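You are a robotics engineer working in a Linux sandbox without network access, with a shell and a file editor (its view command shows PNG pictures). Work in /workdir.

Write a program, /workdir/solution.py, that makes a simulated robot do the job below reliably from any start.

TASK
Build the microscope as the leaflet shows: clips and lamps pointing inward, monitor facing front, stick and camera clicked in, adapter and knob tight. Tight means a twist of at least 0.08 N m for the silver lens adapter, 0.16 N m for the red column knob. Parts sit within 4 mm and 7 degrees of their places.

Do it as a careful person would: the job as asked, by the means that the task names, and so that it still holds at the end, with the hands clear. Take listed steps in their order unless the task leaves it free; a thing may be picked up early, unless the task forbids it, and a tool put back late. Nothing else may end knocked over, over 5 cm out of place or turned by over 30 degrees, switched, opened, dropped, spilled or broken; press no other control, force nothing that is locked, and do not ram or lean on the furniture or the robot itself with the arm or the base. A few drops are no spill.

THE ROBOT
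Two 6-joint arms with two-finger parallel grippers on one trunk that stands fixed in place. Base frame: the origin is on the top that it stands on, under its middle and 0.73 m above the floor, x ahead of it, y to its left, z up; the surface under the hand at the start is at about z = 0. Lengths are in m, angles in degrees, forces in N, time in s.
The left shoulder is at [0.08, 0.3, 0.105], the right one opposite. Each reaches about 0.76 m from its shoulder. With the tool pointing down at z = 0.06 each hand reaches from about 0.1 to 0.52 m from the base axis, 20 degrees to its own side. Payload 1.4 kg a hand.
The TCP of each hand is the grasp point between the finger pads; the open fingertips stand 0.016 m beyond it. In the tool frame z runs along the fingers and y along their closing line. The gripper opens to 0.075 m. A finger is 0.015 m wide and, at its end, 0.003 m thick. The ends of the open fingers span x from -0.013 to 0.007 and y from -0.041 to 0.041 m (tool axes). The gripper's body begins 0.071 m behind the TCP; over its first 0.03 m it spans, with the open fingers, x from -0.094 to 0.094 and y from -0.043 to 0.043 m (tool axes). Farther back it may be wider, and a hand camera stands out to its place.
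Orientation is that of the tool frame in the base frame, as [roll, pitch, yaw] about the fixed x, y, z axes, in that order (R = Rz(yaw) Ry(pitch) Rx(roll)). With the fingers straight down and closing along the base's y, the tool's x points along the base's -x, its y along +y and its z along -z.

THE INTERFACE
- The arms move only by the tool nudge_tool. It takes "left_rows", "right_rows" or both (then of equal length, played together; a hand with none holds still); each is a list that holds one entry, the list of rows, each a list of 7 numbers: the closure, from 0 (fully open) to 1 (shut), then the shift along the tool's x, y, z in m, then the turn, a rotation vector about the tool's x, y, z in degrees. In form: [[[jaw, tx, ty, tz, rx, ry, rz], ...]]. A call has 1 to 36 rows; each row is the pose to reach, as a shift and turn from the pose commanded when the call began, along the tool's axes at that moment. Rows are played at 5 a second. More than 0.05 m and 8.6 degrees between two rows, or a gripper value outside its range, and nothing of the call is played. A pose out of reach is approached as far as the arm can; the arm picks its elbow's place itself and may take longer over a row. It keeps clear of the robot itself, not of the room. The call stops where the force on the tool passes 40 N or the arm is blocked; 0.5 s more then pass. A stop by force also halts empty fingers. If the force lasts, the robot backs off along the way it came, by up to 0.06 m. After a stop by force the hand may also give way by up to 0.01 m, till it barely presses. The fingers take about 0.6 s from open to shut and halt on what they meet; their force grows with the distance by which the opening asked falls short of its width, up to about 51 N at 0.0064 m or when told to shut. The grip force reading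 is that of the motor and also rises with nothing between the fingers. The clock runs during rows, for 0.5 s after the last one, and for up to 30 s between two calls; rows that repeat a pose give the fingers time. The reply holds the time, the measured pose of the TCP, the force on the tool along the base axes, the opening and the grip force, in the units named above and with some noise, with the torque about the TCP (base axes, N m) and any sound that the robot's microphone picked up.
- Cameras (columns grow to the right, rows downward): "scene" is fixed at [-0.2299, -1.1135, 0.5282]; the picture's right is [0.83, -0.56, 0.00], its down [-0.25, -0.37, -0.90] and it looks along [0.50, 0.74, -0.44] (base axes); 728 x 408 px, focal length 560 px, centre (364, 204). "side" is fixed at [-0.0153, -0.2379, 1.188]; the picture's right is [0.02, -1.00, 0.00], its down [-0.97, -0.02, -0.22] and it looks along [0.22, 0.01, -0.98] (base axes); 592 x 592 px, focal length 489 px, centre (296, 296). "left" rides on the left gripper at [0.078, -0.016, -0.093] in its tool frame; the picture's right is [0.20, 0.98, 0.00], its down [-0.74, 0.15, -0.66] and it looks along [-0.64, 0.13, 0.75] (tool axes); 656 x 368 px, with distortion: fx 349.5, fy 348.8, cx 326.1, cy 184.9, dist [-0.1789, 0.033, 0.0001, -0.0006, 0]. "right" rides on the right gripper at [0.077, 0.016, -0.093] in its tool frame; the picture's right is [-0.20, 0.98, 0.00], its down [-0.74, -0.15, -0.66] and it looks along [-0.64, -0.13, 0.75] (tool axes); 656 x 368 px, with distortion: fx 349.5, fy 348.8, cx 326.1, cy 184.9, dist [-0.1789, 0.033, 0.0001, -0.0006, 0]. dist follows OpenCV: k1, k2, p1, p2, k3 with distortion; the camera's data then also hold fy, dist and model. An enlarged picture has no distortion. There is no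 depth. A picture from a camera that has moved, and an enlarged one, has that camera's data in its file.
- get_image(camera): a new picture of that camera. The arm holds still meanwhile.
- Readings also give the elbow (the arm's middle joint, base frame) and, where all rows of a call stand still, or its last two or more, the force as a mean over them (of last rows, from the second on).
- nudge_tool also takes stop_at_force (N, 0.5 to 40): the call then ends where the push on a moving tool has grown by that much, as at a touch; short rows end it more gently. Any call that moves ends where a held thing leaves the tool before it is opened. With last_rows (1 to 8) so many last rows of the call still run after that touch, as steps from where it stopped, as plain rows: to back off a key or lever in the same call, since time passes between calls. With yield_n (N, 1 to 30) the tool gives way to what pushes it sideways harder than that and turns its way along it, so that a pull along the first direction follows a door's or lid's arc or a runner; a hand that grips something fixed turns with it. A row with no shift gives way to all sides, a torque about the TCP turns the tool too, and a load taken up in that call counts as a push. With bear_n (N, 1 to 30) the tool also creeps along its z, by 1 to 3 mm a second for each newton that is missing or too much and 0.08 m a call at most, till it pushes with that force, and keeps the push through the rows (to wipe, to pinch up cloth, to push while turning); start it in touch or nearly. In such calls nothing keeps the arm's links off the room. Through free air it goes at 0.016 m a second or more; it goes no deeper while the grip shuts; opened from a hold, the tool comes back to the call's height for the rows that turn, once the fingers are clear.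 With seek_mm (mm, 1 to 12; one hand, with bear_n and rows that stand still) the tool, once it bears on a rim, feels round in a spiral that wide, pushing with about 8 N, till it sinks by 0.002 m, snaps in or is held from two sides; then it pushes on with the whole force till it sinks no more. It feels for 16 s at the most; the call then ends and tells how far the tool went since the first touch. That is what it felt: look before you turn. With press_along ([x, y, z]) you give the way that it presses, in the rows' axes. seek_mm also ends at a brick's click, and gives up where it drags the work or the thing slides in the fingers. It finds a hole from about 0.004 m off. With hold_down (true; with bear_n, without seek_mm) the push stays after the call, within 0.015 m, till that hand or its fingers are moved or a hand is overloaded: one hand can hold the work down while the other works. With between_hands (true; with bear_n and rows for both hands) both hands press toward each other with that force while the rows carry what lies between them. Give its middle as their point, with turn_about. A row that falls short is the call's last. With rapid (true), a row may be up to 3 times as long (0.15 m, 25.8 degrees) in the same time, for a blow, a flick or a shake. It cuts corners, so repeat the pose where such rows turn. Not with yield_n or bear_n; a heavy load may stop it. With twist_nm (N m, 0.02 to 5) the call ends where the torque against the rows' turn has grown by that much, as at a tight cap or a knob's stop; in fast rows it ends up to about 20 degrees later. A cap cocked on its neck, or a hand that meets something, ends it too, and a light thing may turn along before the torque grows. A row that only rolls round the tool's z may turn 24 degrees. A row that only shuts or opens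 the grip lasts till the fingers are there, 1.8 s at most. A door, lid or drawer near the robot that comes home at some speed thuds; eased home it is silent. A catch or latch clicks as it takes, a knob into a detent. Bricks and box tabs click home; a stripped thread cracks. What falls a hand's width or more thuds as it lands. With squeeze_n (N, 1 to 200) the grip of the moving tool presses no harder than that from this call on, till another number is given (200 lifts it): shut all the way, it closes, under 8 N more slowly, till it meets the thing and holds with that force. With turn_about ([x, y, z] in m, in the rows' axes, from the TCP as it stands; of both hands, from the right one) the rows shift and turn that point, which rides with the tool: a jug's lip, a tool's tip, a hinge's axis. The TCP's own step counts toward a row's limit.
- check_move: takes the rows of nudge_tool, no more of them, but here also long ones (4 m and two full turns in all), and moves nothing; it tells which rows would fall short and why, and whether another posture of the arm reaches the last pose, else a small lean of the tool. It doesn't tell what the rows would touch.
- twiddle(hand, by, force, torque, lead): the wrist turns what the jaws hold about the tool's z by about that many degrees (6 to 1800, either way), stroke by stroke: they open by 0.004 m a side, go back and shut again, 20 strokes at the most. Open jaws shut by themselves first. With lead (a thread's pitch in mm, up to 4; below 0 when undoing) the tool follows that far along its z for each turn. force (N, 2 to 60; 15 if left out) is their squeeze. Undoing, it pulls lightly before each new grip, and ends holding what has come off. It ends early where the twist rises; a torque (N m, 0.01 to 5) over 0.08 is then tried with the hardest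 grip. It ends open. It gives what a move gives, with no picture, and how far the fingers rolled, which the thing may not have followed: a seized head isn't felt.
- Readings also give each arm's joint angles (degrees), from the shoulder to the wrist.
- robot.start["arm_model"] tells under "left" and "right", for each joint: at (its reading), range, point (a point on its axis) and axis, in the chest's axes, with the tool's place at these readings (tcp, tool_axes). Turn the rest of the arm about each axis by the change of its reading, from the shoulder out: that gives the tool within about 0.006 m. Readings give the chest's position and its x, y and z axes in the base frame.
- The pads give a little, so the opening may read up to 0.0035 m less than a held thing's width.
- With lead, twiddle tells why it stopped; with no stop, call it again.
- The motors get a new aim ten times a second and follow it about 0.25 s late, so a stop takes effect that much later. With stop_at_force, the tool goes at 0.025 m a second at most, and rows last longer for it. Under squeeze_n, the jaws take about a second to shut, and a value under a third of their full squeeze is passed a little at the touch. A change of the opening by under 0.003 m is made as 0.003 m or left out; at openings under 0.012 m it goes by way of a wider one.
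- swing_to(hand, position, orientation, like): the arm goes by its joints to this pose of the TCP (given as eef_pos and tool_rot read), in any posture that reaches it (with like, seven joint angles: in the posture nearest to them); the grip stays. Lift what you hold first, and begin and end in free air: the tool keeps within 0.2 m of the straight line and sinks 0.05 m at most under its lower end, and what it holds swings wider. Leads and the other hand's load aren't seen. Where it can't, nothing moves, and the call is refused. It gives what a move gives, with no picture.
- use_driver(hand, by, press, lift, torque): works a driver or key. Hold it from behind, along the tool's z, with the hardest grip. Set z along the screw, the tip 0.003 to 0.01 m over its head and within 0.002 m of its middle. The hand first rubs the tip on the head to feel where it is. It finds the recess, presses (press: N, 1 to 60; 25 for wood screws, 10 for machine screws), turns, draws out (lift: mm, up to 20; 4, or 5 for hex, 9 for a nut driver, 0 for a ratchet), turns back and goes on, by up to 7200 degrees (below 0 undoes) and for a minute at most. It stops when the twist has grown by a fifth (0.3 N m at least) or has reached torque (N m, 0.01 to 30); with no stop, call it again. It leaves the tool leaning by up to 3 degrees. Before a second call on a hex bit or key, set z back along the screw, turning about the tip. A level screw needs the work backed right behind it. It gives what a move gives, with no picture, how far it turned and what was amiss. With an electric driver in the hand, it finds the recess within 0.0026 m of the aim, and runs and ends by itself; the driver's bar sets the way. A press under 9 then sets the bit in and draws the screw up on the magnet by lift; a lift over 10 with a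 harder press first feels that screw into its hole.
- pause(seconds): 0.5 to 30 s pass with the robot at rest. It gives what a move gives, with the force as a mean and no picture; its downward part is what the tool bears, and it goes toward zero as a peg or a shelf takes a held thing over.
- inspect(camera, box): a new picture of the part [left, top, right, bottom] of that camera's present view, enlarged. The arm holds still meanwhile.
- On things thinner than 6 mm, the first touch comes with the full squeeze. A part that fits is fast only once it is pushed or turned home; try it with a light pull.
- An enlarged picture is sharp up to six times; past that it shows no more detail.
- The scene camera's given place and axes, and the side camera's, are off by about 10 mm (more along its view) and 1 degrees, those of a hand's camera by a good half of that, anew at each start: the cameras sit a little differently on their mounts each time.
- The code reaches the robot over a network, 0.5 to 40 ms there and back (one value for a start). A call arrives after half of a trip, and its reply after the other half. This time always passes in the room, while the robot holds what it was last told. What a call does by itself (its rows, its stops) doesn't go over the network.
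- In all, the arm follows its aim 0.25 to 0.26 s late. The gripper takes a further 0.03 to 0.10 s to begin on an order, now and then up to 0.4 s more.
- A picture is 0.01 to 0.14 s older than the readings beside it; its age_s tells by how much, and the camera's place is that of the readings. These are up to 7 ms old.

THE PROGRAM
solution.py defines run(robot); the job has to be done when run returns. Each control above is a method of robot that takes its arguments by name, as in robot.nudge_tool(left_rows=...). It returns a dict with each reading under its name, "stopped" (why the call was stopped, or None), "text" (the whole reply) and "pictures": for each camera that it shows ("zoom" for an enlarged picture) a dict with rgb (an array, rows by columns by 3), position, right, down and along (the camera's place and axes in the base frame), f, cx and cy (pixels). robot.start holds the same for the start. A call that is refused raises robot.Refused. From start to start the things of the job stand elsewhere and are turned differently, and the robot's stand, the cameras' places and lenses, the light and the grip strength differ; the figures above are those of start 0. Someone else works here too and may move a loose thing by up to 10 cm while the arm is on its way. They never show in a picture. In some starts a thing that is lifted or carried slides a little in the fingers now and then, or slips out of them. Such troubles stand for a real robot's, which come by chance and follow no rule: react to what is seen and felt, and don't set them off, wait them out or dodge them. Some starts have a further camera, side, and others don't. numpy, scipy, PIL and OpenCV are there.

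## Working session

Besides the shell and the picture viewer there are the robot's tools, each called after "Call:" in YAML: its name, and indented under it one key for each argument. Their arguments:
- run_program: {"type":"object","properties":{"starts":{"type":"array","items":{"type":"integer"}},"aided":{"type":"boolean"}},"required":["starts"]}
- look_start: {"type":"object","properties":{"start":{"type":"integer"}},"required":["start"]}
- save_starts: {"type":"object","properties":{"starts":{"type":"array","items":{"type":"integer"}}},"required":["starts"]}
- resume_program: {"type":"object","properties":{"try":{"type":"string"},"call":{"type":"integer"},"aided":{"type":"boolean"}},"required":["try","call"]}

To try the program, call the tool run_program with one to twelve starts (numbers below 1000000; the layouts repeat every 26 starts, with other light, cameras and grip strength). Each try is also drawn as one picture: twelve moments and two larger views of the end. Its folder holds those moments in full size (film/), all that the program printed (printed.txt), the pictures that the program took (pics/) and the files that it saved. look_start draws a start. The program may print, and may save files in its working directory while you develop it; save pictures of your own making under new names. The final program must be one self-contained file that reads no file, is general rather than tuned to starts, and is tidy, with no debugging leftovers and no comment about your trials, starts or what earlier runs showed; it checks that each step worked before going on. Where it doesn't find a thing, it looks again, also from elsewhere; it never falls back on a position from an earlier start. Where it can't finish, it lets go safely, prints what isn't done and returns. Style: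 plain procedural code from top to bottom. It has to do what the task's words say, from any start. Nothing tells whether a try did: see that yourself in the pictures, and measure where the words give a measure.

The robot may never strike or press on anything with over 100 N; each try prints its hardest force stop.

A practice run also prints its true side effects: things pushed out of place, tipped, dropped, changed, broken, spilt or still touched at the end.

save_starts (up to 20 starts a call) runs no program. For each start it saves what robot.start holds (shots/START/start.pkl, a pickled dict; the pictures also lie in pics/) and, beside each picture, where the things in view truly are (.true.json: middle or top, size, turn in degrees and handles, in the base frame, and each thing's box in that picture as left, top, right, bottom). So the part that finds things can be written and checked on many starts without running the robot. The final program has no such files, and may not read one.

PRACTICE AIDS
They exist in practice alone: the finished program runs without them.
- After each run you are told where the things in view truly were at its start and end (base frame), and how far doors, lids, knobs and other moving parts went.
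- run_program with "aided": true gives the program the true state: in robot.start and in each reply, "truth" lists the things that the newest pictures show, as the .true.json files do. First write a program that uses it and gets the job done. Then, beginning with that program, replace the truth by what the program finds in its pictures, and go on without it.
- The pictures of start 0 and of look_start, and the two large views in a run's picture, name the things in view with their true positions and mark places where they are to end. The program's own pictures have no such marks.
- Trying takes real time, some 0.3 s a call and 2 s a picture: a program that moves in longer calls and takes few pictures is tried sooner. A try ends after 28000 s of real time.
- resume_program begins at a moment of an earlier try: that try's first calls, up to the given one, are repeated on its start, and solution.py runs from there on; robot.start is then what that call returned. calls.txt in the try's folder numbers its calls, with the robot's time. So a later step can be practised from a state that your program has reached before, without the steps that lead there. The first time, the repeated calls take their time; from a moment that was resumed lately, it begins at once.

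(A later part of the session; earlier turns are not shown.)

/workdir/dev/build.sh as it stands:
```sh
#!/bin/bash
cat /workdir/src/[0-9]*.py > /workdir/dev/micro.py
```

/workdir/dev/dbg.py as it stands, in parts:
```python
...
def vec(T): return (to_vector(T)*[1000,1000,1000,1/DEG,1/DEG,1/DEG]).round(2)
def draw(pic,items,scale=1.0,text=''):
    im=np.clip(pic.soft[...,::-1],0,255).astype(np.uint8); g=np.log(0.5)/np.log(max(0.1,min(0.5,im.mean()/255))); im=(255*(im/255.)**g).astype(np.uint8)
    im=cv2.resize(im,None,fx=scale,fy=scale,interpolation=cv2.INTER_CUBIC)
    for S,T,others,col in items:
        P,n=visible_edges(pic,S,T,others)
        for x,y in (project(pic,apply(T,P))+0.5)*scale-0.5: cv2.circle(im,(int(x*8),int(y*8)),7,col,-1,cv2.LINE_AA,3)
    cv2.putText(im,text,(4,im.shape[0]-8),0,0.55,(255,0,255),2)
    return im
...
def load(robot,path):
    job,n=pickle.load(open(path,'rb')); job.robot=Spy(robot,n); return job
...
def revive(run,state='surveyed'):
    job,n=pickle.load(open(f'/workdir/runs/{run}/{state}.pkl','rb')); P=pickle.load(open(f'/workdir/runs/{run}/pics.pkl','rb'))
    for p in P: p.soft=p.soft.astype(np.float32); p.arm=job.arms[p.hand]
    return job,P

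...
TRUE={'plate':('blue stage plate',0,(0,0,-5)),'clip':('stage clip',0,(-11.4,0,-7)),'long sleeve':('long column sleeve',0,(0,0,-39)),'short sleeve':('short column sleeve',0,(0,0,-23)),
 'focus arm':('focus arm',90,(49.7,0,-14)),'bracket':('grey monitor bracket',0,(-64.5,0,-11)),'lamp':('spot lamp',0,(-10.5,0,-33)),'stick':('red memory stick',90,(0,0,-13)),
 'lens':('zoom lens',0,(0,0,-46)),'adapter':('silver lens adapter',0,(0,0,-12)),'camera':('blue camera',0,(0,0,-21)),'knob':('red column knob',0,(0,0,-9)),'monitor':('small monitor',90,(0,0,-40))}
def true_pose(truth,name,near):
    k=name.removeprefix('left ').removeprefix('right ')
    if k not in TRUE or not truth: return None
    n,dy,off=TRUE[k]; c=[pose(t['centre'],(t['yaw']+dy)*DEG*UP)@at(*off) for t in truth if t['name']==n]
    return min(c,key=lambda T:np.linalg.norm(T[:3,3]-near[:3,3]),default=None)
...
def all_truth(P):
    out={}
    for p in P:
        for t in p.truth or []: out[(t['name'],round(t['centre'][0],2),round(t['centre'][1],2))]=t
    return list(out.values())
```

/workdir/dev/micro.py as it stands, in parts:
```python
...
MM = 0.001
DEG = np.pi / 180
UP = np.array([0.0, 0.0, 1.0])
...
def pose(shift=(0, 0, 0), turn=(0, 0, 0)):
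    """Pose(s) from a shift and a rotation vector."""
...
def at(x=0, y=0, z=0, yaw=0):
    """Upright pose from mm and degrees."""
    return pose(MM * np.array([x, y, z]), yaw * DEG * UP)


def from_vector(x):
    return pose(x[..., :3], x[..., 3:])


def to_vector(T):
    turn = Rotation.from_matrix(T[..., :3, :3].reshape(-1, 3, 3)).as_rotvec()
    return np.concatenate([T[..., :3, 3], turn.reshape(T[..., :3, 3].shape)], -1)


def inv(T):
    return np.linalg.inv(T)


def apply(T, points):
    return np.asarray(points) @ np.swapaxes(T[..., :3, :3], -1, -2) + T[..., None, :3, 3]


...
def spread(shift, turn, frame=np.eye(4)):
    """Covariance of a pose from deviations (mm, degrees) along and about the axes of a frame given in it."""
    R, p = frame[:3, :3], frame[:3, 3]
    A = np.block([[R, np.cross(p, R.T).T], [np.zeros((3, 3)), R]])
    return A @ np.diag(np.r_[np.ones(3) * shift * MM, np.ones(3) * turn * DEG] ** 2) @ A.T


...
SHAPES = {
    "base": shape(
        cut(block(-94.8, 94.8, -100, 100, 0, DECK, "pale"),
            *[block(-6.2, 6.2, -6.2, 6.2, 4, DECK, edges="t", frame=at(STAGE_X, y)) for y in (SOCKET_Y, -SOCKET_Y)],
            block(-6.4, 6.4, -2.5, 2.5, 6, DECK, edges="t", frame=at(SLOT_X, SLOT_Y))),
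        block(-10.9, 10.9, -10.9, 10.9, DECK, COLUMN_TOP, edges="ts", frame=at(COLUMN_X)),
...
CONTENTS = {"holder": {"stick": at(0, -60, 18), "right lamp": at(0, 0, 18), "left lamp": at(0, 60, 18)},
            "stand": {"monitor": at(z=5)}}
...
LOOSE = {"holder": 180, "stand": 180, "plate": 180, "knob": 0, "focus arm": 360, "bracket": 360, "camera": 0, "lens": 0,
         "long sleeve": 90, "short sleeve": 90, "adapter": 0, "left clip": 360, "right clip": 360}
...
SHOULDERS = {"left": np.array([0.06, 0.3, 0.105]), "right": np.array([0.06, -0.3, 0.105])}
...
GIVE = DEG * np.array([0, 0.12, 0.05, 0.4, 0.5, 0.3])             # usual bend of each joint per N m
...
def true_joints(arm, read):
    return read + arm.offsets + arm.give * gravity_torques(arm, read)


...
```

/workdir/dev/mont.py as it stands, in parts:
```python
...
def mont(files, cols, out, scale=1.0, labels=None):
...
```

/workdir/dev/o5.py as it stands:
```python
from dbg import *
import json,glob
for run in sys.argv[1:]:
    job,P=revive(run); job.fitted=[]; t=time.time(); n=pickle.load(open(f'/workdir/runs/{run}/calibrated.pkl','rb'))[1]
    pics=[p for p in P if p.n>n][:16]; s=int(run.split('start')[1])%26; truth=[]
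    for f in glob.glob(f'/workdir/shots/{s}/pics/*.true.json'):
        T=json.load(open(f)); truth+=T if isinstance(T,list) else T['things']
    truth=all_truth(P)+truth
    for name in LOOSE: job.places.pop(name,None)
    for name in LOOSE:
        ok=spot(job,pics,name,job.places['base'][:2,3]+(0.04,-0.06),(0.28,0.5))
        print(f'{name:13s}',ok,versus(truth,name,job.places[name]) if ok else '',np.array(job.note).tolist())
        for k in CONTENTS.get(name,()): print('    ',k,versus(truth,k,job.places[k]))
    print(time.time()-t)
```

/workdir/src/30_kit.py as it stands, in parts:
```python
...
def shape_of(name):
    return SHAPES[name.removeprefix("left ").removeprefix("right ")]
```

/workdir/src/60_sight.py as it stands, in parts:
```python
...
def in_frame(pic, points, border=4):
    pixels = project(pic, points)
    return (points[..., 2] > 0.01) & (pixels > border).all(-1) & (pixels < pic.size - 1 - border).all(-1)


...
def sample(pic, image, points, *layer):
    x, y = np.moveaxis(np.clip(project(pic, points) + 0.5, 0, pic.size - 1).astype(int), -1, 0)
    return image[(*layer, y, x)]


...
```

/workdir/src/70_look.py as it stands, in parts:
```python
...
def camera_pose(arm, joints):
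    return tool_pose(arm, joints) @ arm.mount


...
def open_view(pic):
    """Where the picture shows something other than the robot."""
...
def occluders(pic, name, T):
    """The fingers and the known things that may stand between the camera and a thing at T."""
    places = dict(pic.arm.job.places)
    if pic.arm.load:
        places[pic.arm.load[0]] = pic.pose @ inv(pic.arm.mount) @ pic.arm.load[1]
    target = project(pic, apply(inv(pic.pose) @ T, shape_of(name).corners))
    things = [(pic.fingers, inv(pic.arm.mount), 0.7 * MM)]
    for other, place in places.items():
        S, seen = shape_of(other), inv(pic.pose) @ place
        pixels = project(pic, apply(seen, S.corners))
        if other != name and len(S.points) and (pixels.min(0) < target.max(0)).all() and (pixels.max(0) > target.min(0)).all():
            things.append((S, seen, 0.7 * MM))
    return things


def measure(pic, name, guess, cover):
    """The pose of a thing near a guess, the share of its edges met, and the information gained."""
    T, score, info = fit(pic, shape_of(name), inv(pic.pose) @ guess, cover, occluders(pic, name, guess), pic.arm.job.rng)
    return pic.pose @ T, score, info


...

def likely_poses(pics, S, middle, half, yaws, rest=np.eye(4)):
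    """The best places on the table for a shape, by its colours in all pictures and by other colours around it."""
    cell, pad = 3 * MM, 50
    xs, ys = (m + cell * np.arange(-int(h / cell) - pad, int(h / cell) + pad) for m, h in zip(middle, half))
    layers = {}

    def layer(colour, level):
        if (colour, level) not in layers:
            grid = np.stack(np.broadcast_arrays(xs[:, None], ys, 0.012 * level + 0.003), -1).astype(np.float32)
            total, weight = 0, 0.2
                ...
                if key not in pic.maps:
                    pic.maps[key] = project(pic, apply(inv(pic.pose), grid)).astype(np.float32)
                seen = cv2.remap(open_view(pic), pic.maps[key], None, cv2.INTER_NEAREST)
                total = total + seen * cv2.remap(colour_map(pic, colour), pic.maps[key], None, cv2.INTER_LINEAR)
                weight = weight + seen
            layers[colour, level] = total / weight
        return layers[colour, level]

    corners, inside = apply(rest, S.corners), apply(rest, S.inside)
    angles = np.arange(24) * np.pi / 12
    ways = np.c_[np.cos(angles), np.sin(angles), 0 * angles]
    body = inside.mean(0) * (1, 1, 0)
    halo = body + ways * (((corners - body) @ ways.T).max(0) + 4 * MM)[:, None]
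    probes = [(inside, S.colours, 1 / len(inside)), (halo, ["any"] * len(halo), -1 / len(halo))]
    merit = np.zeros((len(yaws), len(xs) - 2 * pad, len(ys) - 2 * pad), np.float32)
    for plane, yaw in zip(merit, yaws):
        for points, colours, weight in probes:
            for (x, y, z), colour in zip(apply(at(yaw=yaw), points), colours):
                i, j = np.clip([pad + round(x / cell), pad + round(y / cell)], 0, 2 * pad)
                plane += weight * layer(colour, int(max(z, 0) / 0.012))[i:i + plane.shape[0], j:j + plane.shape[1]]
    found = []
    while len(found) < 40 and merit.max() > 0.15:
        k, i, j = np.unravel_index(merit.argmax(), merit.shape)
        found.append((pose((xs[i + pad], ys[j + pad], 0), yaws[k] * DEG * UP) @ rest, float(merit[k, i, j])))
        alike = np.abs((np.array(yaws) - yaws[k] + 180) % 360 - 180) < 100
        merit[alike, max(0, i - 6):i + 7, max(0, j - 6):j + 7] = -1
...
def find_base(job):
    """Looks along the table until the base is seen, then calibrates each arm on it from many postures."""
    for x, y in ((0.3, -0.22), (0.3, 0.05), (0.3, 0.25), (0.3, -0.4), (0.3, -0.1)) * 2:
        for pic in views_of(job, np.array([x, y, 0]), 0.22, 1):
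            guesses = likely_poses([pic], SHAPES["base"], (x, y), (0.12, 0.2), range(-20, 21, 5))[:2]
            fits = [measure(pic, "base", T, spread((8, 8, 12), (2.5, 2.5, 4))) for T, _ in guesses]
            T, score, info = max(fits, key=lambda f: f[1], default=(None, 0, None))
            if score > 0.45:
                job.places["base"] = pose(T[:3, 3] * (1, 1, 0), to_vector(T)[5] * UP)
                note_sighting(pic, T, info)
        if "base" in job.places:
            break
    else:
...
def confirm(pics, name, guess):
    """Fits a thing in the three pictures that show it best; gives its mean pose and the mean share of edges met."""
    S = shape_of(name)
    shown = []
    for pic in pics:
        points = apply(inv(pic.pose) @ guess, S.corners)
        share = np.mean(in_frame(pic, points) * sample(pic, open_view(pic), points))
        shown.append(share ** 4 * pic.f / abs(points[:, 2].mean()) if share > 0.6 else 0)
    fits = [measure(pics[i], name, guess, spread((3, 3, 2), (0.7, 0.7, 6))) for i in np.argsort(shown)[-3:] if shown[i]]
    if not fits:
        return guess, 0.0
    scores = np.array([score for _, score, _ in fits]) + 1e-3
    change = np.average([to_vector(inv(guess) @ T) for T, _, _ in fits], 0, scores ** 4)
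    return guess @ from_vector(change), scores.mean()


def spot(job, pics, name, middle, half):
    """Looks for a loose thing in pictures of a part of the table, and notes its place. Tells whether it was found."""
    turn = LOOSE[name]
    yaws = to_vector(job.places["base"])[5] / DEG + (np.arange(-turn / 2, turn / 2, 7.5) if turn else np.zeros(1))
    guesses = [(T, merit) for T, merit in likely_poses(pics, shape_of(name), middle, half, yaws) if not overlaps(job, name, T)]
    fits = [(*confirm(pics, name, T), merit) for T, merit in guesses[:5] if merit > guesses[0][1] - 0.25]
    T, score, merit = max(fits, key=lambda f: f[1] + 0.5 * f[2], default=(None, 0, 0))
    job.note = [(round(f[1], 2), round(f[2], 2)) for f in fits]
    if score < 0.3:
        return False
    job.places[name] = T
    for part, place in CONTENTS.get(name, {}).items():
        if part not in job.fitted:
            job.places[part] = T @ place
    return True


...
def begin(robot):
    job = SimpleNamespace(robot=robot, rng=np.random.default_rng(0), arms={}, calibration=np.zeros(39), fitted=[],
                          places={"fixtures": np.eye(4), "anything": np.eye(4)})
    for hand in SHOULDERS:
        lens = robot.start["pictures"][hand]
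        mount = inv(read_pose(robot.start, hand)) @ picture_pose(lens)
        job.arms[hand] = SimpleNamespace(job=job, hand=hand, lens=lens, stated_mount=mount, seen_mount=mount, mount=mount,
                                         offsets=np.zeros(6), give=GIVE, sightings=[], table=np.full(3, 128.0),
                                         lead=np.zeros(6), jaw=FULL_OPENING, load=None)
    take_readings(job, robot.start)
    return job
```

```bash
cd /workdir; ls start0/pics shots/0/pics runs/011_start0 | head -60; python3 - <<'E'
import json
T=json.load(open('/workdir/shots/0/pics/000_side.true.json'))
for t in (T if isinstance(T,list) else T['things']): print(t)
E
```

```text
runs/011_start0:
calibrated.pkl
calls.txt
film
film.png
fits
log.pkl
pics
pics.pkl
printed.txt
solution.py
surveyed.pkl

shots/0/pics:
000_left.json
000_left.png
000_left.true.json
000_right.json
000_right.png
000_right.true.json
000_scene.json
000_scene.png
000_scene.true.json
000_side.json
000_side.png
000_side.true.json

start0/pics:
000_left.json
000_left.png
000_right.json
000_right.png
000_scene.json
000_scene.png
000_side.json
000_side.png
{'name': 'blue stage plate', 'centre': [0.241, -0.112, 0.005], 'size': [0.11, 0.056, 0.01], 'yaw': -90.0, 'tilt': 0, 'foot_top_z': [0.0, 0.01], 'box': [224, 290, 270, 314]}
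{'name': 'stage clip', 'centre': [0.267, -0.005, 0.007], 'size': [0.038, 0.015, 0.014], 'yaw': -101.0, 'tilt': 0, 'foot_top_z': [0.0, 0.014], 'box': [196, 286, 212, 294]}
{'name': 'spot lamp', 'centre': [0.328, -0.021, 0.051], 'size': [0.043, 0.022, 0.09], 'yaw': -1.0, 'tilt': 0, 'foot_top_z': [0.006, 0.096], 'box': [203, 249, 216, 274]}
{'name': 'stage clip', 'centre': [0.163, -0.121, 0.007], 'size': [0.038, 0.015, 0.014], 'yaw': -60.0, 'tilt': 0, 'foot_top_z': [0.0, 0.014], 'box': [242, 329, 257, 339]}
{'name': 'spot lamp', 'centre': [0.327, -0.081, 0.051], 'size': [0.043, 0.022, 0.09], 'yaw': -1.0, 'tilt': 0, 'foot_top_z': [0.006, 0.096], 'box': [228, 250, 240, 275]}
{'name': 'long column sleeve', 'centre': [0.4, -0.169, 0.039], 'size': [0.03, 0.03, 0.078], 'yaw': -115.0, 'tilt': 0, 'foot_top_z': [0.0, 0.078], 'box': [262, 223, 280, 249]}
{'name': 'short column sleeve', 'centre': [0.404, -0.058, 0.023], 'size': [0.03, 0.03, 0.046], 'yaw': -120.0, 'tilt': 0, 'foot_top_z': [0.0, 0.046], 'box': [218, 226, 236, 247]}
{'name': 'focus arm', 'centre': [0.263, -0.52, 0.014], 'size': [0.05, 0.137, 0.028], 'yaw': -96.0, 'tilt': 0, 'foot_top_z': [0.0, 0.028], 'box': [401, 267, 425, 324]}
{'name': 'zoom lens', 'centre': [0.191, -0.606, 0.046], 'size': [0.046, 0.046, 0.092], 'yaw': -68.0, 'tilt': 0, 'foot_top_z': [0.0, 0.092], 'box': [441, 311, 468, 333]}
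{'name': 'grey monitor bracket', 'centre': [0.483, -0.525, 0.011], 'size': [0.165, 0.036, 0.022], 'yaw': -105.0, 'tilt': 0, 'foot_top_z': [0.0, 0.022], 'box': [378, 197, 445, 226]}
{'name': 'small monitor', 'centre': [0.437, -0.751, 0.045], 'size': [0.1, 0.014, 0.08], 'yaw': -110.0, 'tilt': 0, 'foot_top_z': [0.005, 0.085], 'box': [483, 211, 535, 239]}
{'name': 'red memory stick', 'centre': [0.315, -0.139, 0.031], 'size': [0.009, 0.018, 0.046], 'yaw': -91.0, 'tilt': 0, 'foot_top_z': [0.008, 0.054], 'box': [255, 264, 260, 275]}
{'name': 'silver lens adapter', 'centre': [0.248, -0.691, 0.012], 'size': [0.036, 0.036, 0.024], 'yaw': -97.0, 'tilt': 0, 'foot_top_z': [0.0, 0.024], 'box': [474, 296, 491, 311]}
{'name': 'blue camera', 'centre': [0.295, -0.603, 0.021], 'size': [0.042, 0.042, 0.041], 'yaw': -63.0, 'tilt': 0, 'foot_top_z': [0.0, 0.041], 'box': [436, 273, 458, 293]}
{'name': 'red column knob', 'centre': [0.381, -0.621, 0.009], 'size': [0.032, 0.031, 0.018], 'yaw': -113.0, 'tilt': 0, 'foot_top_z': [0.0, 0.018], 'box': [444, 244, 458, 258]}
{'name': 'white dock', 'centre': [0.36, 0.295, 0.026], 'size': [0.018, 0.066, 0.034], 'yaw': -90.0, 'tilt': 0, 'foot_top_z': [0.009, 0.043], 'box': [77, 235, 91, 264]}
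```

View /workdir/start0/pics/000_side.png

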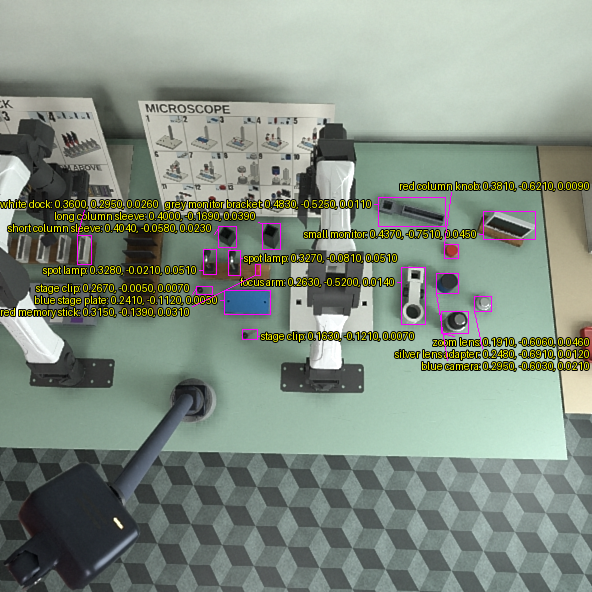

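```bash
cd /workdir/dev; cat mont.py; cat > o6.py <<'E'
from dbg import *
import json,glob
run=sys.argv[1]
job,P=revive(run); job.fitted=[]; n=pickle.load(open(f'/workdir/runs/{run}/calibrated.pkl','rb'))[1]
pics=[p for p in P if p.n>n][:16]; s=int(run.split('start')[1])%26; truth=[]
for f in glob.glob(f'/workdir/shots/{s}/pics/*.true.json'):
    T=json.load(open(f)); truth+=T if isinstance(T,list) else T['things']
truth=all_truth(P)+truth
items={}
for k,(nm,dy,off) in TRUE.items():
    for i,t in enumerate({(round(t['centre'][0],2),round(t['centre'][1],2)):t for t in truth if t['name']==nm}.values()):
        items[k,i]=pose(t['centre'],(t['yaw']+dy)*DEG*UP)@at(*off)
ims=[]
for p in pics[:16]:
    ims.append(draw(p,[(shape_of(k[0]),inv(p.pose)@T,[],(0,255,255)) for k,T in items.items()],1,f'{p.n} {p.hand}'))
os.makedirs('/workdir/tmp',exist_ok=True)
for j in range(0,16,4):
    cv2.imwrite(f'/workdir/tmp/o6_{j}.jpg',np.vstack([np.hstack([cv2.resize(i,(800,450)) for i in ims[j+a:j+a+2]]) for a in (0,2)]))
print([i.shape for i in ims])
E
python3 o6.py 011_start0
```

```text
import sys, cv2, numpy as np
def mont(files, cols, out, scale=1.0, labels=None):
    ims=[cv2.imread(f) if isinstance(f,str) else f for f in files]
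    ims=[cv2.resize(i,None,fx=scale,fy=scale,interpolation=cv2.INTER_AREA if scale<1 else cv2.INTER_CUBIC) if i is not None else np.zeros((10,10,3),np.uint8) for i in ims]
    h=max(i.shape[0] for i in ims); w=max(i.shape[1] for i in ims)
    rows=(len(ims)+cols-1)//cols
    M=np.zeros((rows*h,cols*w,3),np.uint8)
    for k,i in enumerate(ims):
        r,c=divmod(k,cols); M[r*h:r*h+i.shape[0],c*w:c*w+i.shape[1]]=i
        lab=labels[k] if labels else (files[k].split('/')[-1] if isinstance(files[k],str) else str(k))
        cv2.putText(M,lab,(c*w+4,r*h+16),0,0.5,(0,255,255),1)
    cv2.imwrite(out,M)
if __name__=='__main__':
    mont(sys.argv[4:],int(sys.argv[2]),sys.argv[1],float(sys.argv[3]))
[(373, 656, 3), (373, 656, 3), (373, 656, 3), (373, 656, 3), (373, 656, 3), (373, 656, 3), (373, 656, 3), (373, 656, 3), (373, 656, 3), (373, 656, 3), (373, 656, 3), (373, 656, 3), (373, 656, 3), (373, 656, 3), (373, 656, 3), (373, 656, 3)]
```

View /workdir/tmp/o6_4.jpg

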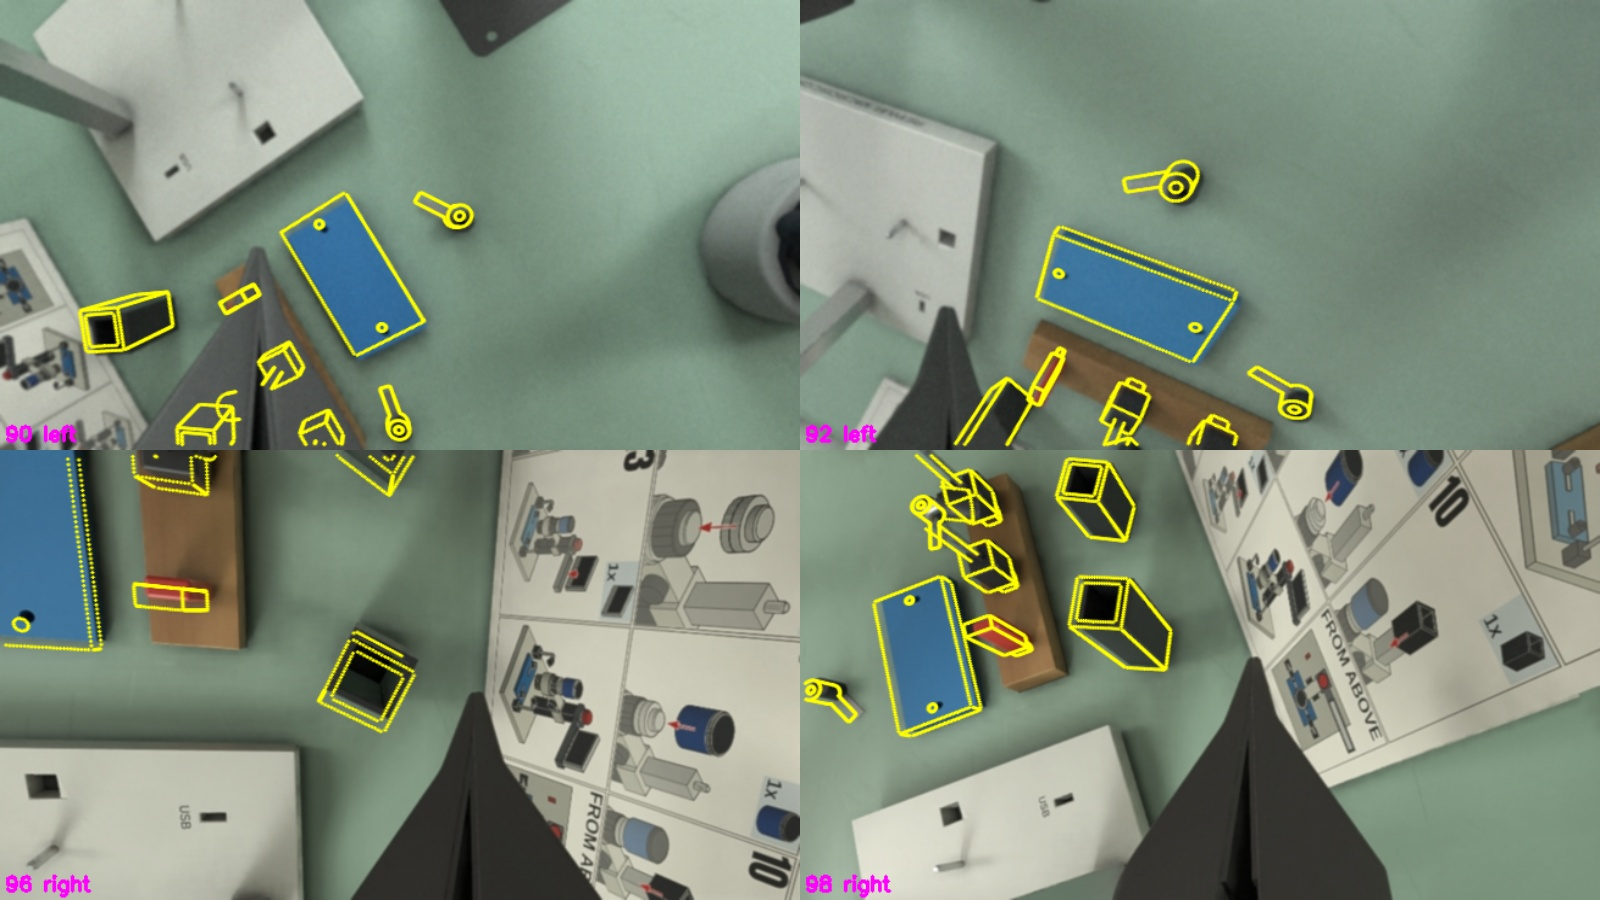

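```bash
cd /workdir/dev; cat > o7.py <<'E'
from dbg import *
import json,glob
run=sys.argv[1]
job,P=revive(run); job.fitted=[]; n=pickle.load(open(f'/workdir/runs/{run}/calibrated.pkl','rb'))[1]
pics=[p for p in P if p.n>n][:16]
S=shape_of('holder'); yaws=np.arange(-90,90,7.5)
g=likely_poses(pics,S,job.places['base'][:2,3]+(0.04,-0.06),(0.28,0.5),yaws)
for T,m_ in g[:6]: print(vec(T),m_)
T=at(317,-81,0,-1)
ims=[]
for p in pics[:8]:
    Tm,sc,_=measure(p,'holder',T,spread((3,3,2),(.7,.7,6))); print(p.n,sc,vec(Tm))
    ims.append(draw(p,[(S,inv(p.pose)@Tm,[],(0,255,255))],1,f'{p.n} {p.hand}'))
mont(ims,2,'/workdir/tmp/a.jpg',1.0)
E
python3 o7.py 011_start0
```

```text
[ 435.78 -754.59    0.      0.      0.    -22.5 ] 0.3689914047718048
[315.78 -91.59   0.     0.     0.     0.  ] 0.3503074049949646
[ 315.78 -112.59    0.      0.      0.    -15.  ] 0.3269137740135193
[ 477.78 -520.59    0.      0.      0.    -22.5 ] 0.30363500118255615
[ 441.78 -733.59    0.      0.      0.    -22.5 ] 0.27791666984558105
[312.78 -70.59   0.     0.     0.     0.  ] 0.2717638909816742
79 0.16203033775829848 [313.03 -79.44  -0.77  -0.06  -0.03   0.42]
81 0.47458589826543096 [313.   -77.58  -2.94   0.1   -0.09  -1.4 ]
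83 0.32905787596265296 [314.55 -75.33  -0.01  -0.06  -0.02  -0.59]
85 0.21986225201782952 [316.68 -78.24   0.46   0.03  -0.01   2.64]
90 0.3312399340440208 [314.73 -80.94  -0.27   0.    -0.01  -1.42]
92 0.5228453523741309 [317.94 -77.23  -0.46  -0.02  -0.02  -1.83]
96 0.6055926659768683 [317.92 -76.67  -0.35  -0.     0.21  -0.73]
98 0.4753818290597939 [320.02 -80.96  -0.78   0.06   0.07  -1.01]
```

View /workdir/tmp/a.jpg

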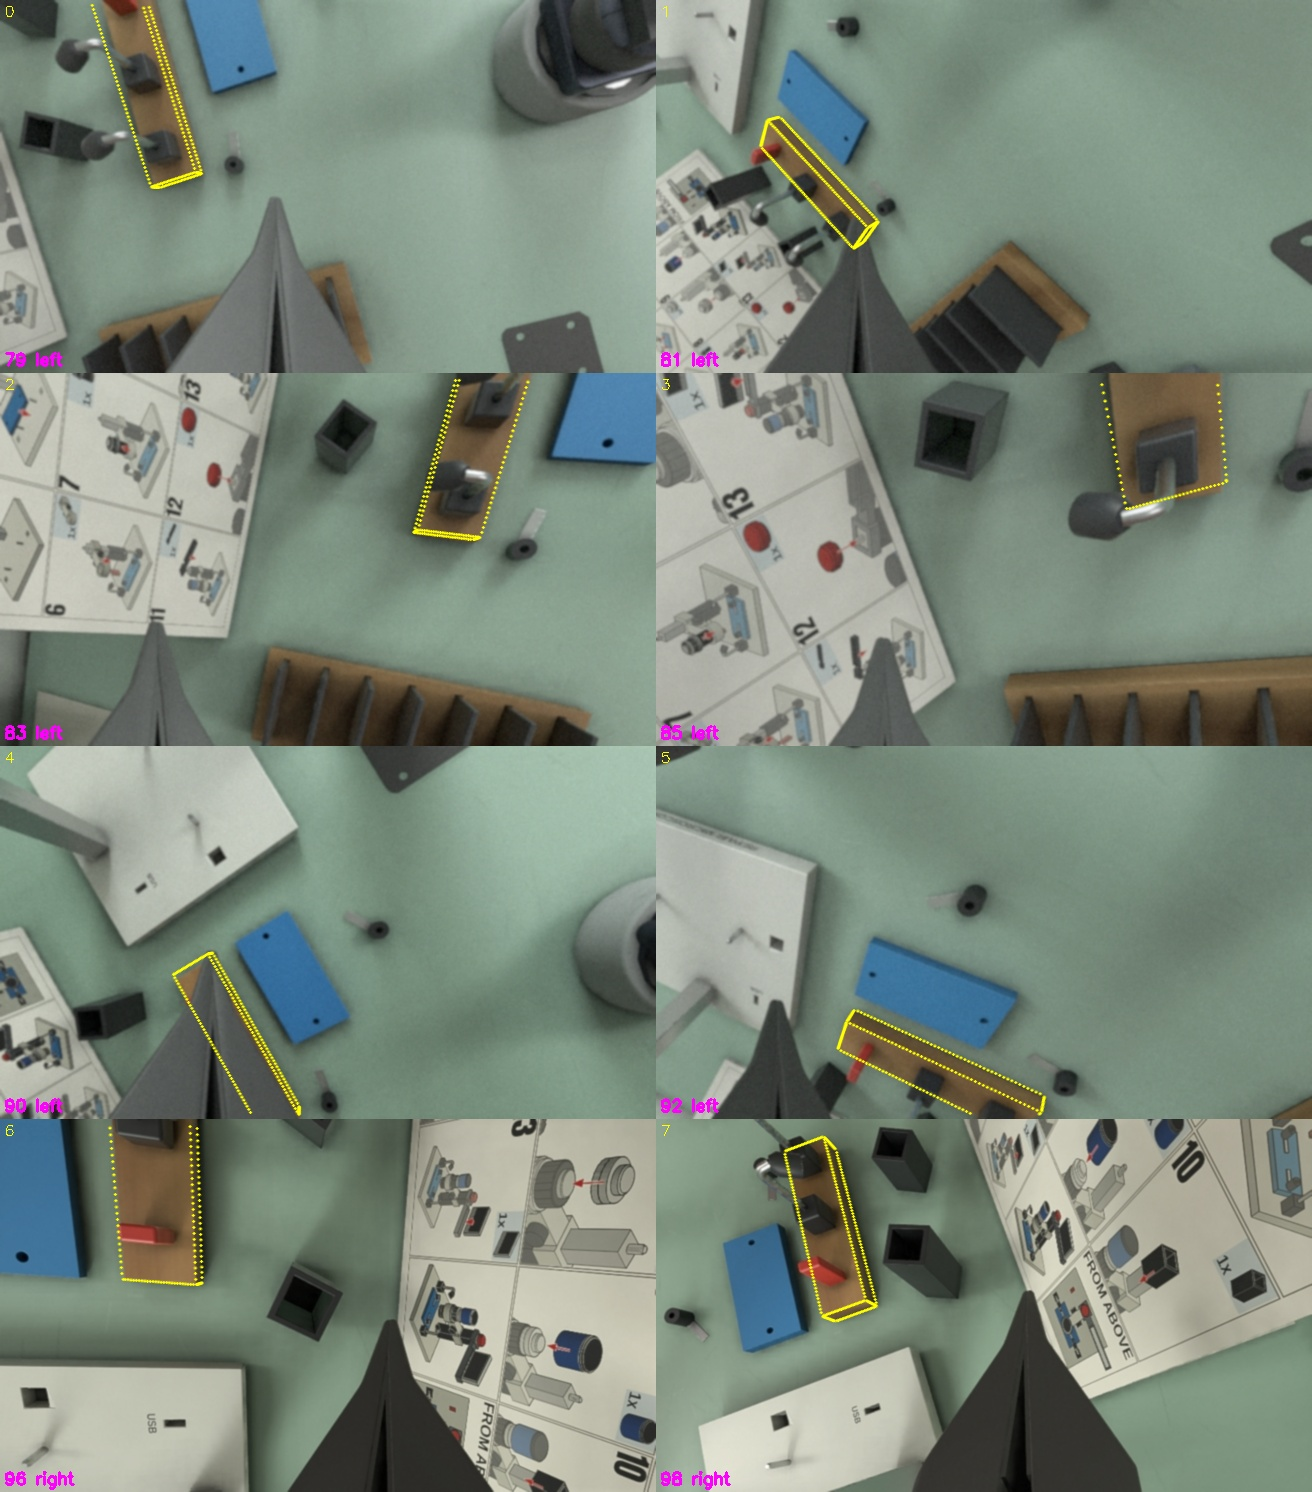

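```bash
cd /workdir; python3 - <<'E'
import re
p='src/70_look.py'; s=open(p).read()
s=s.replace('''def likely_poses(pics, S, middle, half, yaws, rest=np.eye(4)):
    """The best places on the table for a shape, by its colours in all pictures and by other colours around it."""''','''def likely_poses(pics, name, middle, half, yaws, rest=np.eye(4)):
    """The best places on the table for a thing, by its colours in all pictures and by other colours around it."""''')
s=s.replace('''    corners, inside = apply(rest, S.corners), apply(rest, S.inside)
''','''    S = shape_of(name)
    corners, inside = apply(rest, S.corners), apply(rest, S.inside)
''')
s=s.replace('''    probes = [(inside, S.colours, 1 / len(inside)), (halo, ["any"] * len(halo), -1 / len(halo))]
''','''    probes = [(inside, S.colours, 1 / len(inside)), (halo, ["any"] * len(halo), -1 / len(halo))]
    for part, place in CONTENTS.get(name, {}).items():
        if part not in pics[0].arm.job.taken:
            probes.append((apply(place, shape_of(part).inside), shape_of(part).colours, 0.15 / len(shape_of(part).inside)))
''')
s=s.replace('likely_poses([pic], SHAPES["base"],','likely_poses([pic], "base",').replace('likely_poses(pics, shape_of(name),','likely_poses(pics, name,')
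s=s.replace('if part not in job.fitted:','if part not in job.taken:').replace('fitted=[],','taken=[],')
s=s.replace('''    places = dict(pic.arm.job.places)
''','''    job = pic.arm.job
    places = job.places | {part: T @ place for part, place in CONTENTS.get(name, {}).items() if part not in job.taken}
''')
s=s.replace('spread((3, 3, 2), (0.7, 0.7, 6))','spread((4, 4, 2), (0.7, 0.7, 6))')
open(p,'w').write(s)
E
sed -i 's/job.fitted=\[\]/job.taken=[]/' dev/o5.py; sed -i 's/for k in CONTENTS.get(name,()):/for k in CONTENTS.get(name,()) if ok else ():/' dev/o5.py; cd dev; sh build.sh; python3 o5.py 011_start0 011_start18
```

```text
holder        True  [[0.52, 0.67], [0.3, 0.52], [0.32, 0.51], [0.16, 0.49], [0.24, 0.44]]
     stick err=[-0.2  1.4 -0.8] tilt=[ 0.1 -0.1] yaw=-0.2
     right lamp err=[-0.4  3.2 -0.7] tilt=[ 0.1 -0.1] yaw=-0.2
     left lamp err=[-0.2  3.2 -0.6] tilt=[ 0.1 -0.1] yaw=-0.2
stand         True  [[0.51, 0.46], [0.17, 0.38], [0.3, 0.36], [0.25, 0.34], [0.24, 0.34]]
     monitor err=[-0.4  6.7 -0.1] tilt=[-0. -0.] yaw=-0.0
plate         True err=[ 1.4  3.2 -1.7] tilt=[-0.1  0. ] yaw=-0.5 [[0.66, 0.81], [0.66, 0.78]]
knob          True err=[ 2.9  5.2 -1.2] tilt=[0. 0.] yaw=0.0 [[0.6, 0.43]]
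focus arm     True err=[ 0.7  3.  -2.5] tilt=[ 0. -0.] yaw=0.5 [[0.73, 0.6], [0.31, 0.53], [0.25, 0.47], [0.15, 0.46], [0.31, 0.45]]
bracket       True err=[-0.   4.4 -1. ] tilt=[ 0.1 -0.1] yaw=0.3 [[0.55, 0.76], [0.24, 0.69], [0.43, 0.66], [0.22, 0.65], [0.24, 0.59]]
camera        True err=[ 2.1  3.6 -1.3] tilt=[0.2 0.1] yaw=0.0 [[0.16, 0.25], [0.67, 0.23]]
lens          True err=[-0.3  3.3 -0.2] tilt=[ 0.1 -0.2] yaw=0.0 [[0.19, 0.42], [0.48, 0.38], [0.15, 0.31], [0.06, 0.28], [0.06, 0.26]]
long sleeve   True err=[ 1.1  3.8 -1.4] tilt=[ 0.  -0.2] yaw=0.2 [[0.63, 0.31], [0.05, 0.29], [0.06, 0.27], [0.24, 0.25], [0.04, 0.23]]
short sleeve  True err=[-7.7  4.8 -1.5] tilt=[-0.1  0.2] yaw=0.3 [[0.47, 0.32], [0.11, 0.31], [0.17, 0.21], [0.04, 0.19], [0.05, 0.18]]
adapter       True err=[-1.2  3.2 -0.4] tilt=[0.  0.1] yaw=0.0 [[0.53, 0.63]]
left clip     True err=[-1.1  4.2 -0.4] tilt=[-0.  0.] yaw=5.4 [[0.53, 0.59], [0.5, 0.52], [0.47, 0.5], [0.45, 0.42], [0.45, 0.39]]
right clip    True err=[-3.2  4.7  0. ] tilt=[0. 0.] yaw=18.7 [[0.45, 0.42], [0.45, 0.39], [0.45, 0.37]]
12.813117980957031
holder        True  [[0.55, 0.86], [0.33, 0.69], [0.36, 0.63]]
     stick err=[ 11.  -12.3  -0.5] tilt=[ 0.  -0.1] yaw=-2.0
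     right lamp err=[ 12.6 -10.1  -0.4] tilt=[ 0.  -0.1] yaw=-2.0
     left lamp err=[ 15.6 -10.1  -0.3] tilt=[ 0.  -0.1] yaw=-2.0
stand         True  [[0.51, 0.52], [0.28, 0.42], [0.26, 0.4], [0.29, 0.38], [0.2, 0.33]]
     monitor err=[-10.9 -15.9  -0.9] tilt=[-0.   0.1] yaw=-1.9
plate         True err=[13.4 -8.1 -3.1] tilt=[0. 0.] yaw=-2.7 [[0.73, 0.83], [0.71, 0.67]]
knob          True err=[ -5.3 -10.1  -0.9] tilt=[-0. -0.] yaw=0.0 [[0.62, 0.52]]
focus arm     True err=[ 2.  -7.7 -2.3] tilt=[-0.2  0.1] yaw=-1.8 [[0.74, 0.52], [0.25, 0.44], [0.13, 0.4], [0.29, 0.39], [0.23, 0.39]]
bracket       True err=[-3.2 -1.5  0.3] tilt=[ 0.  -0.3] yaw=-1.9 [[0.22, 0.7], [0.51, 0.68], [0.18, 0.65], [0.59, 0.6], [0.21, 0.59]]
camera        True err=[ -2.4 -12.7  -0.3] tilt=[ 0.1 -0. ] yaw=0.0 [[0.19, 0.27], [0.56, 0.17]]
lens          True err=[-1.1 -5.2 -1.8] tilt=[ 0.1 -0.1] yaw=0.0 [[0.23, 0.46], [0.47, 0.39], [0.18, 0.28], [0.12, 0.28], [0.11, 0.28]]
long sleeve   True err=[10.8 -8.3 -0.2] tilt=[0.1 0.1] yaw=-7.9 [[0.37, 0.38], [0.16, 0.25], [0.09, 0.25], [0.08, 0.24], [0.13, 0.23]]
short sleeve  False  [[0.25, 0.32], [0.15, 0.27], [0.11, 0.26], [0.14, 0.21], [0.18, 0.18]]
adapter       True err=[-1.2 -7.8 -0.3] tilt=[0.  0.1] yaw=0.0 [[0.46, 0.65]]
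left clip     True err=[17.6 -5.9 -0.9] tilt=[ 0. -0.] yaw=-0.8 [[0.68, 0.65], [0.53, 0.6], [0.53, 0.58], [0.54, 0.56], [0.52, 0.53]]
right clip    True err=[18.1 -6.1 -0.6] tilt=[-0.  0.] yaw=-16.6 [[0.53, 0.6], [0.53, 0.58], [0.5, 0.52], [0.26, 0.44], [0.16, 0.43]]
12.92022156715393
```

```bash
cd /workdir/dev; cat > c1.py <<'E'
from dbg import *
import json,glob
def truth_of(run,P):
    s=int(run.split('start')[1])%26; truth=[]
    for f in glob.glob(f'/workdir/shots/{s}/pics/*.true.json'):
        T=json.load(open(f)); truth+=T if isinstance(T,list) else T['things']
    return all_truth(P)+truth
if __name__=='__main__':
  for run in sys.argv[1:]:
    job,P=revive(run); job.taken=[]; n=pickle.load(open(f'/workdir/runs/{run}/calibrated.pkl','rb'))[1]
    pics=[p for p in P if p.n>n][:16]; truth=truth_of(run,P)
    for name in LOOSE: job.places.pop(name,None)
    for name in LOOSE: spot(job,pics,name,job.places['base'][:2,3]+(0.04,-0.06),(0.28,0.5))
    obs=[]
    for p in P[2:]:
        p.pose=camera_pose(p.arm,true_joints(p.arm,p.read))
        for name in ('base','plate','focus arm','bracket','long sleeve','knob','camera','adapter'):
            if name not in job.places: continue
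            pts=apply(inv(p.pose)@job.places[name],shape_of(name).corners)
            if np.mean(in_frame(p,pts)*sample(p,open_view(p),pts))<0.8: continue
            T,sc,info=measure(p,name,job.places[name],spread(4,1.5,inv(job.places[name])@p.pose)+spread(1,.5))
            if sc>0.5: obs.append((p.hand,p.read,name,inv(p.pose)@T,info,sc,p.n))
    W={name:true_pose(truth,name,job.places[name]) for name in job.places if name in LOOSE}
    pickle.dump((job,obs,W),open(f'/workdir/tmp/c1_{run}.pkl','wb')); print(len(obs))
E
python3 c1.py 011_start0 011_start18
cat > c2.py <<'E'
from dbg import *
for run in sys.argv[1:]:
  job,obs,W=pickle.load(open(f'/workdir/tmp/c1_{run}.pkl','rb')); names=sorted({o[2] for o in obs}); P0=dict(job.places)
  for extra,usetruth in ((0,0),(0,1),(1,0),(1,1)):
    sizes=np.r_[DEG*np.array([1.5,1.5,1.5,3,3,3,0,.1,.1,.3,.4,.3]),[.7*MM]*3,[.25*DEG]*3,np.array([10*MM]*3+[1*DEG]*2+[0])*extra]
    pre=[]
    for h,read,name,seen,info,sc,n in obs:
        arm=job.arms[h]
        cover=4*inv(info+inv(spread(30,30)))+spread(.3,.12,inv(seen)@inv(arm.mount))+spread(.3,.05)
        if LOOSE.get(name,1)==0: cover=cover+spread(0,(0,0,300))
        pre.append(np.linalg.cholesky(inv(cover)).T)
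    def f(x,show=False):
        out=[x[:48]]; pl={}
        for i,name in enumerate(names):
            v=x[48+3*i:51+3*i]; pl[name]=at(*v[:2])@pose(P0[name][:3,3]*(1,1,0),to_vector(P0[name])[5]*UP)@at(yaw=v[2]); out.append(v*1e-3)
            if usetruth and W.get(name) is not None: out.append((pl[name][:2,3]-W[name][:2,3])/(0.5*MM))
        for h,v in zip(job.arms,x[:48].reshape(2,-1)*sizes):
            arm=job.arms[h]; arm.offsets,arm.give,arm.mount=v[:6],GIVE+v[6:12],from_vector(v[12:18])@arm.seen_mount
            B=pose(SHOULDERS[h])@from_vector(v[18:])@pose(-SHOULDERS[h])
            idx=[i for i,o in enumerate(obs) if o[0]==h]
            e=to_vector(inv(B@camera_pose(arm,true_joints(arm,np.array([obs[i][1] for i in idx])))@np.array([obs[i][3] for i in idx]))@np.array([pl[obs[i][2]] for i in idx]))
            r=(np.array([pre[i] for i in idx])@e[...,None]).ravel(); out.append(r)
            if show: print('  ',h,len(idx),'off',(v[:6]/DEG).round(2),'give',(arm.give/DEG).round(2),'mnt',(v[12:18]*[1e3,1e3,1e3,57,57,57]).round(1),'B',(v[18:]*[1e3,1e3,1e3,57,57,57]).round(1),'rms',np.sqrt(np.mean(r**2)).round(2),'med mm',np.median(abs(e[:,:3]),0).round(4)*1e3)
        if show: print('   base',vec(pl['base']),{k:((pl[k][:2,3]-W[k][:2,3])*1e3).round(1).tolist() for k in names if W.get(k) is not None})
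        return np.concatenate(out)
    r=least_squares(f,np.zeros(48+3*len(names)),loss='soft_l1',f_scale=2,max_nfev=25); print(run,'extra',extra,'truth',usetruth,'cost',r.cost); f(r.x,True)
E
python3 c2.py 011_start0 011_start18
```

```text
110
78
011_start0 extra 0 truth 0 cost 217.5453272568212
   left 64 off [ 0.58 -1.34  1.64  0.51  0.26 -0.96] give [0.   0.1  0.05 0.26 0.61 0.3 ] mnt [ 0.1  0.4  0.7 -0.2 -0.3 -0. ] B [ 0. -0.  0.  0.  0.  0.] rms 0.98 med mm [1.3 1.6 1.9]
   right 46 off [-0.52 -1.11  0.27 -0.93 -2.2   1.09] give [0.   0.08 0.16 0.19 0.44 0.3 ] mnt [-0.3 -0.2 -1.   0.  -0.1  0. ] B [ 0. -0. -0.  0.  0.  0.] rms 0.77 med mm [0.7 1.3 1.5]
   base [ 265.25 -316.74    0.      0.      0.      0.28] {'adapter': [-0.3, 6.0], 'bracket': [-2.0, 6.8], 'camera': [0.3, 6.1], 'focus arm': [0.4, 5.9], 'knob': [0.8, 6.7], 'long sleeve': [-2.2, 4.4], 'plate': [-1.5, 3.5]}
011_start0 extra 0 truth 1 cost 280.328741301182
   left 64 off [ 0.53 -0.63  0.82  0.52  0.3  -0.84] give [0.   0.08 0.09 0.22 0.4  0.3 ] mnt [ 0.1  0.1  0.8 -0.2 -0.3 -0. ] B [-0. -0. -0. -0. -0. -0.] rms 1.05 med mm [1.5 1.1 1.3]
   right 46 off [-1.11 -0.86 -0.05 -0.89 -2.16  0.95] give [0.   0.04 0.17 0.   0.31 0.3 ] mnt [ 0.2 -0.1 -0.7  0.  -0.   0. ] B [-0. -0. -0. -0. -0.  0.] rms 0.91 med mm [0.5 0.9 1.4]
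   base [ 265.82 -319.16    0.      0.      0.     -0.02] {'adapter': [-2.4, 1.1], 'bracket': [-0.8, 1.2], 'camera': [-0.1, 0.6], 'focus arm': [-0.3, 1.9], 'knob': [-0.0, 1.1], 'long sleeve': [0.1, 0.8], 'plate': [0.3, 0.7]}
011_start0 extra 1 truth 0 cost 148.8341553789664
   left 64 off [ 0.41 -0.35  0.68  0.85  0.4  -1.72] give [0.   0.07 0.02 0.37 0.23 0.3 ] mnt [ 0.2  0.3  0.5 -0.  -0.4 -0. ] B [ 0.9  2.7 -7.1 -0.1 -0.9 -0. ] rms 0.74 med mm [0.8 1.3 1.3]
   right 46 off [-0.2  -0.84  0.52 -1.16 -2.22  1.18] give [0.   0.06 0.14 0.31 0.72 0.3 ] mnt [-0.3 -0.1 -0.4  0.  -0.1  0. ] B [-0.9 -2.7  0.7 -0.  -0.4  0. ] rms 0.67 med mm [0.6 1.  1.4]
   base [ 264.94 -317.44    0.      0.      0.      0.44] {'adapter': [1.7, 4.1], 'bracket': [-0.9, 6.2], 'camera': [1.2, 5.0], 'focus arm': [1.2, 4.6], 'knob': [2.1, 5.3], 'long sleeve': [-2.7, 4.3], 'plate': [-2.3, 2.5]}
011_start0 extra 1 truth 1 cost 153.87978027203337
   left 64 off [-0.08 -0.31  0.66  0.86  0.41 -1.71] give [0.   0.07 0.02 0.36 0.26 0.3 ] mnt [ 0.2  0.3  0.6 -0.  -0.4 -0. ] B [ 7.1  1.  -7.2 -0.2 -0.9 -0. ] rms 0.75 med mm [0.7 1.  1.1]
   right 46 off [-0.67 -0.76  0.4  -1.05 -2.21  1.22] give [0.   0.05 0.13 0.27 0.73 0.3 ] mnt [-0.2 -0.  -0.3  0.  -0.1  0. ] B [-0.1 -4.6  0.3 -0.  -0.4  0. ] rms 0.68 med mm [0.6 0.7 1.2]
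   base [ 265.89 -321.03    0.      0.      0.     -0.07] {'adapter': [-0.2, 0.0], 'bracket': [-0.5, 0.1], 'camera': [-0.1, 0.2], 'focus arm': [0.4, 0.2], 'knob': [0.4, 0.2], 'long sleeve': [-0.2, -0.3], 'plate': [0.3, -0.5]}
011_start18 extra 0 truth 0 cost 165.59463163881728
   left 50 off [-1.27 -0.83  0.58 -4.76  1.76  1.63] give [0.   0.06 0.03 0.08 0.32 0.3 ] mnt [ 0.2  0.2 -0.6 -0.  -0.2 -0. ] B [ 0. -0.  0. -0. -0.  0.] rms 0.95 med mm [1.3 1.7 1.8]
   right 28 off [-2.07 -0.29 -0.28  0.43 -0.22 -1.53] give [0.   0.07 0.1  0.26 0.22 0.3 ] mnt [-0.6  0.2  0.2 -0.1 -0.2 -0. ] B [-0.  0. -0. -0. -0.  0.] rms 0.86 med mm [0.9 0.8 1.7]
   base [320.9  -79.68   0.     0.     0.    -2.06] {'adapter': [-3.0, -6.8], 'bracket': [0.5, -14.6], 'camera': [-4.0, -10.3], 'focus arm': [-0.5, -6.1], 'knob': [-7.7, -8.7], 'long sleeve': [9.9, -15.4], 'plate': [12.3, -8.5]}
011_start18 extra 0 truth 1 cost 343.48032518051286
   left 50 off [-0.52 -2.29  2.8  -4.88  1.94  1.38] give [ 0.    0.13 -0.13  0.19  0.78  0.3 ] mnt [-0.1 -0.1 -4.   0.  -0.2  0. ] B [ 0.  0. -0. -0.  0. -0.] rms 1.23 med mm [1.4 1.4 1.9]
   right 28 off [-0.67  0.37 -0.95  0.6  -0.23 -1.34] give [ 0.   -0.01  0.11  0.16  0.05  0.3 ] mnt [-1.1  0.3  2.6 -0.2 -0.1 -0. ] B [ 0.  0.  0.  0. -0.  0.] rms 1.3 med mm [1.5 1.3 1.6]
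   base [319.89 -70.94   0.     0.     0.    -1.13] {'adapter': [0.1, -0.4], 'bracket': [-0.1, -1.9], 'camera': [-0.5, -1.0], 'focus arm': [0.5, -0.1], 'knob': [-0.8, -2.3], 'long sleeve': [1.9, -2.8], 'plate': [6.6, -0.4]}
011_start18 extra 1 truth 0 cost 139.25741521058734
   left 50 off [-0.25 -0.86  1.   -4.78  1.88  1.33] give [0.   0.08 0.01 0.09 0.67 0.3 ] mnt [ 0.2  0.3 -1.1  0.1 -0.2 -0. ] B [-5.3 -0.9 -1.2 -0.  -0.8  0. ] rms 0.82 med mm [1.4 2.4 2.5]
   right 28 off [-1.   -0.34 -0.57  0.81 -0.24 -1.42] give [0.   0.08 0.1  0.25 0.36 0.3 ] mnt [-0.4  0.3 -0.5 -0.1 -0.2 -0. ] B [ 5.3  0.9 -3.  -0.1 -0.3  0. ] rms 0.81 med mm [0.8 1.1 1.5]
   base [321.09 -74.76   0.     0.     0.    -0.98] {'adapter': [2.3, -2.1], 'bracket': [3.1, -6.2], 'camera': [1.2, -3.9], 'focus arm': [2.9, -1.6], 'knob': [0.3, -2.5], 'long sleeve': [7.3, -8.1], 'plate': [9.3, -4.4]}
011_start18 extra 1 truth 1 cost 148.51321503561297
   left 50 off [ 0.61 -0.79  0.89 -4.82  1.89  1.29] give [0.   0.07 0.02 0.08 0.66 0.3 ] mnt [ 0.2  0.3 -0.8  0.1 -0.2 -0. ] B [-16.6  -0.4  -0.9   0.   -0.8   0. ] rms 0.84 med mm [1.4 1.8 2.2]
   right 28 off [-0.13 -0.24 -0.67  0.77 -0.25 -1.45] give [0.   0.07 0.11 0.19 0.23 0.3 ] mnt [-0.4  0.3 -0.3 -0.1 -0.2 -0. ] B [ 2.6  0.5 -2.5 -0.1 -0.3  0. ] rms 0.82 med mm [0.6 0.8 1.6]
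   base [315.59 -70.72   0.     0.     0.    -0.1 ] {'adapter': [0.2, 0.1], 'bracket': [-0.4, 0.3], 'camera': [-0.2, 0.0], 'focus arm': [-0.2, 0.5], 'knob': [0.3, 0.2], 'long sleeve': [-0.1, -0.6], 'plate': [0.5, -0.6]}
```

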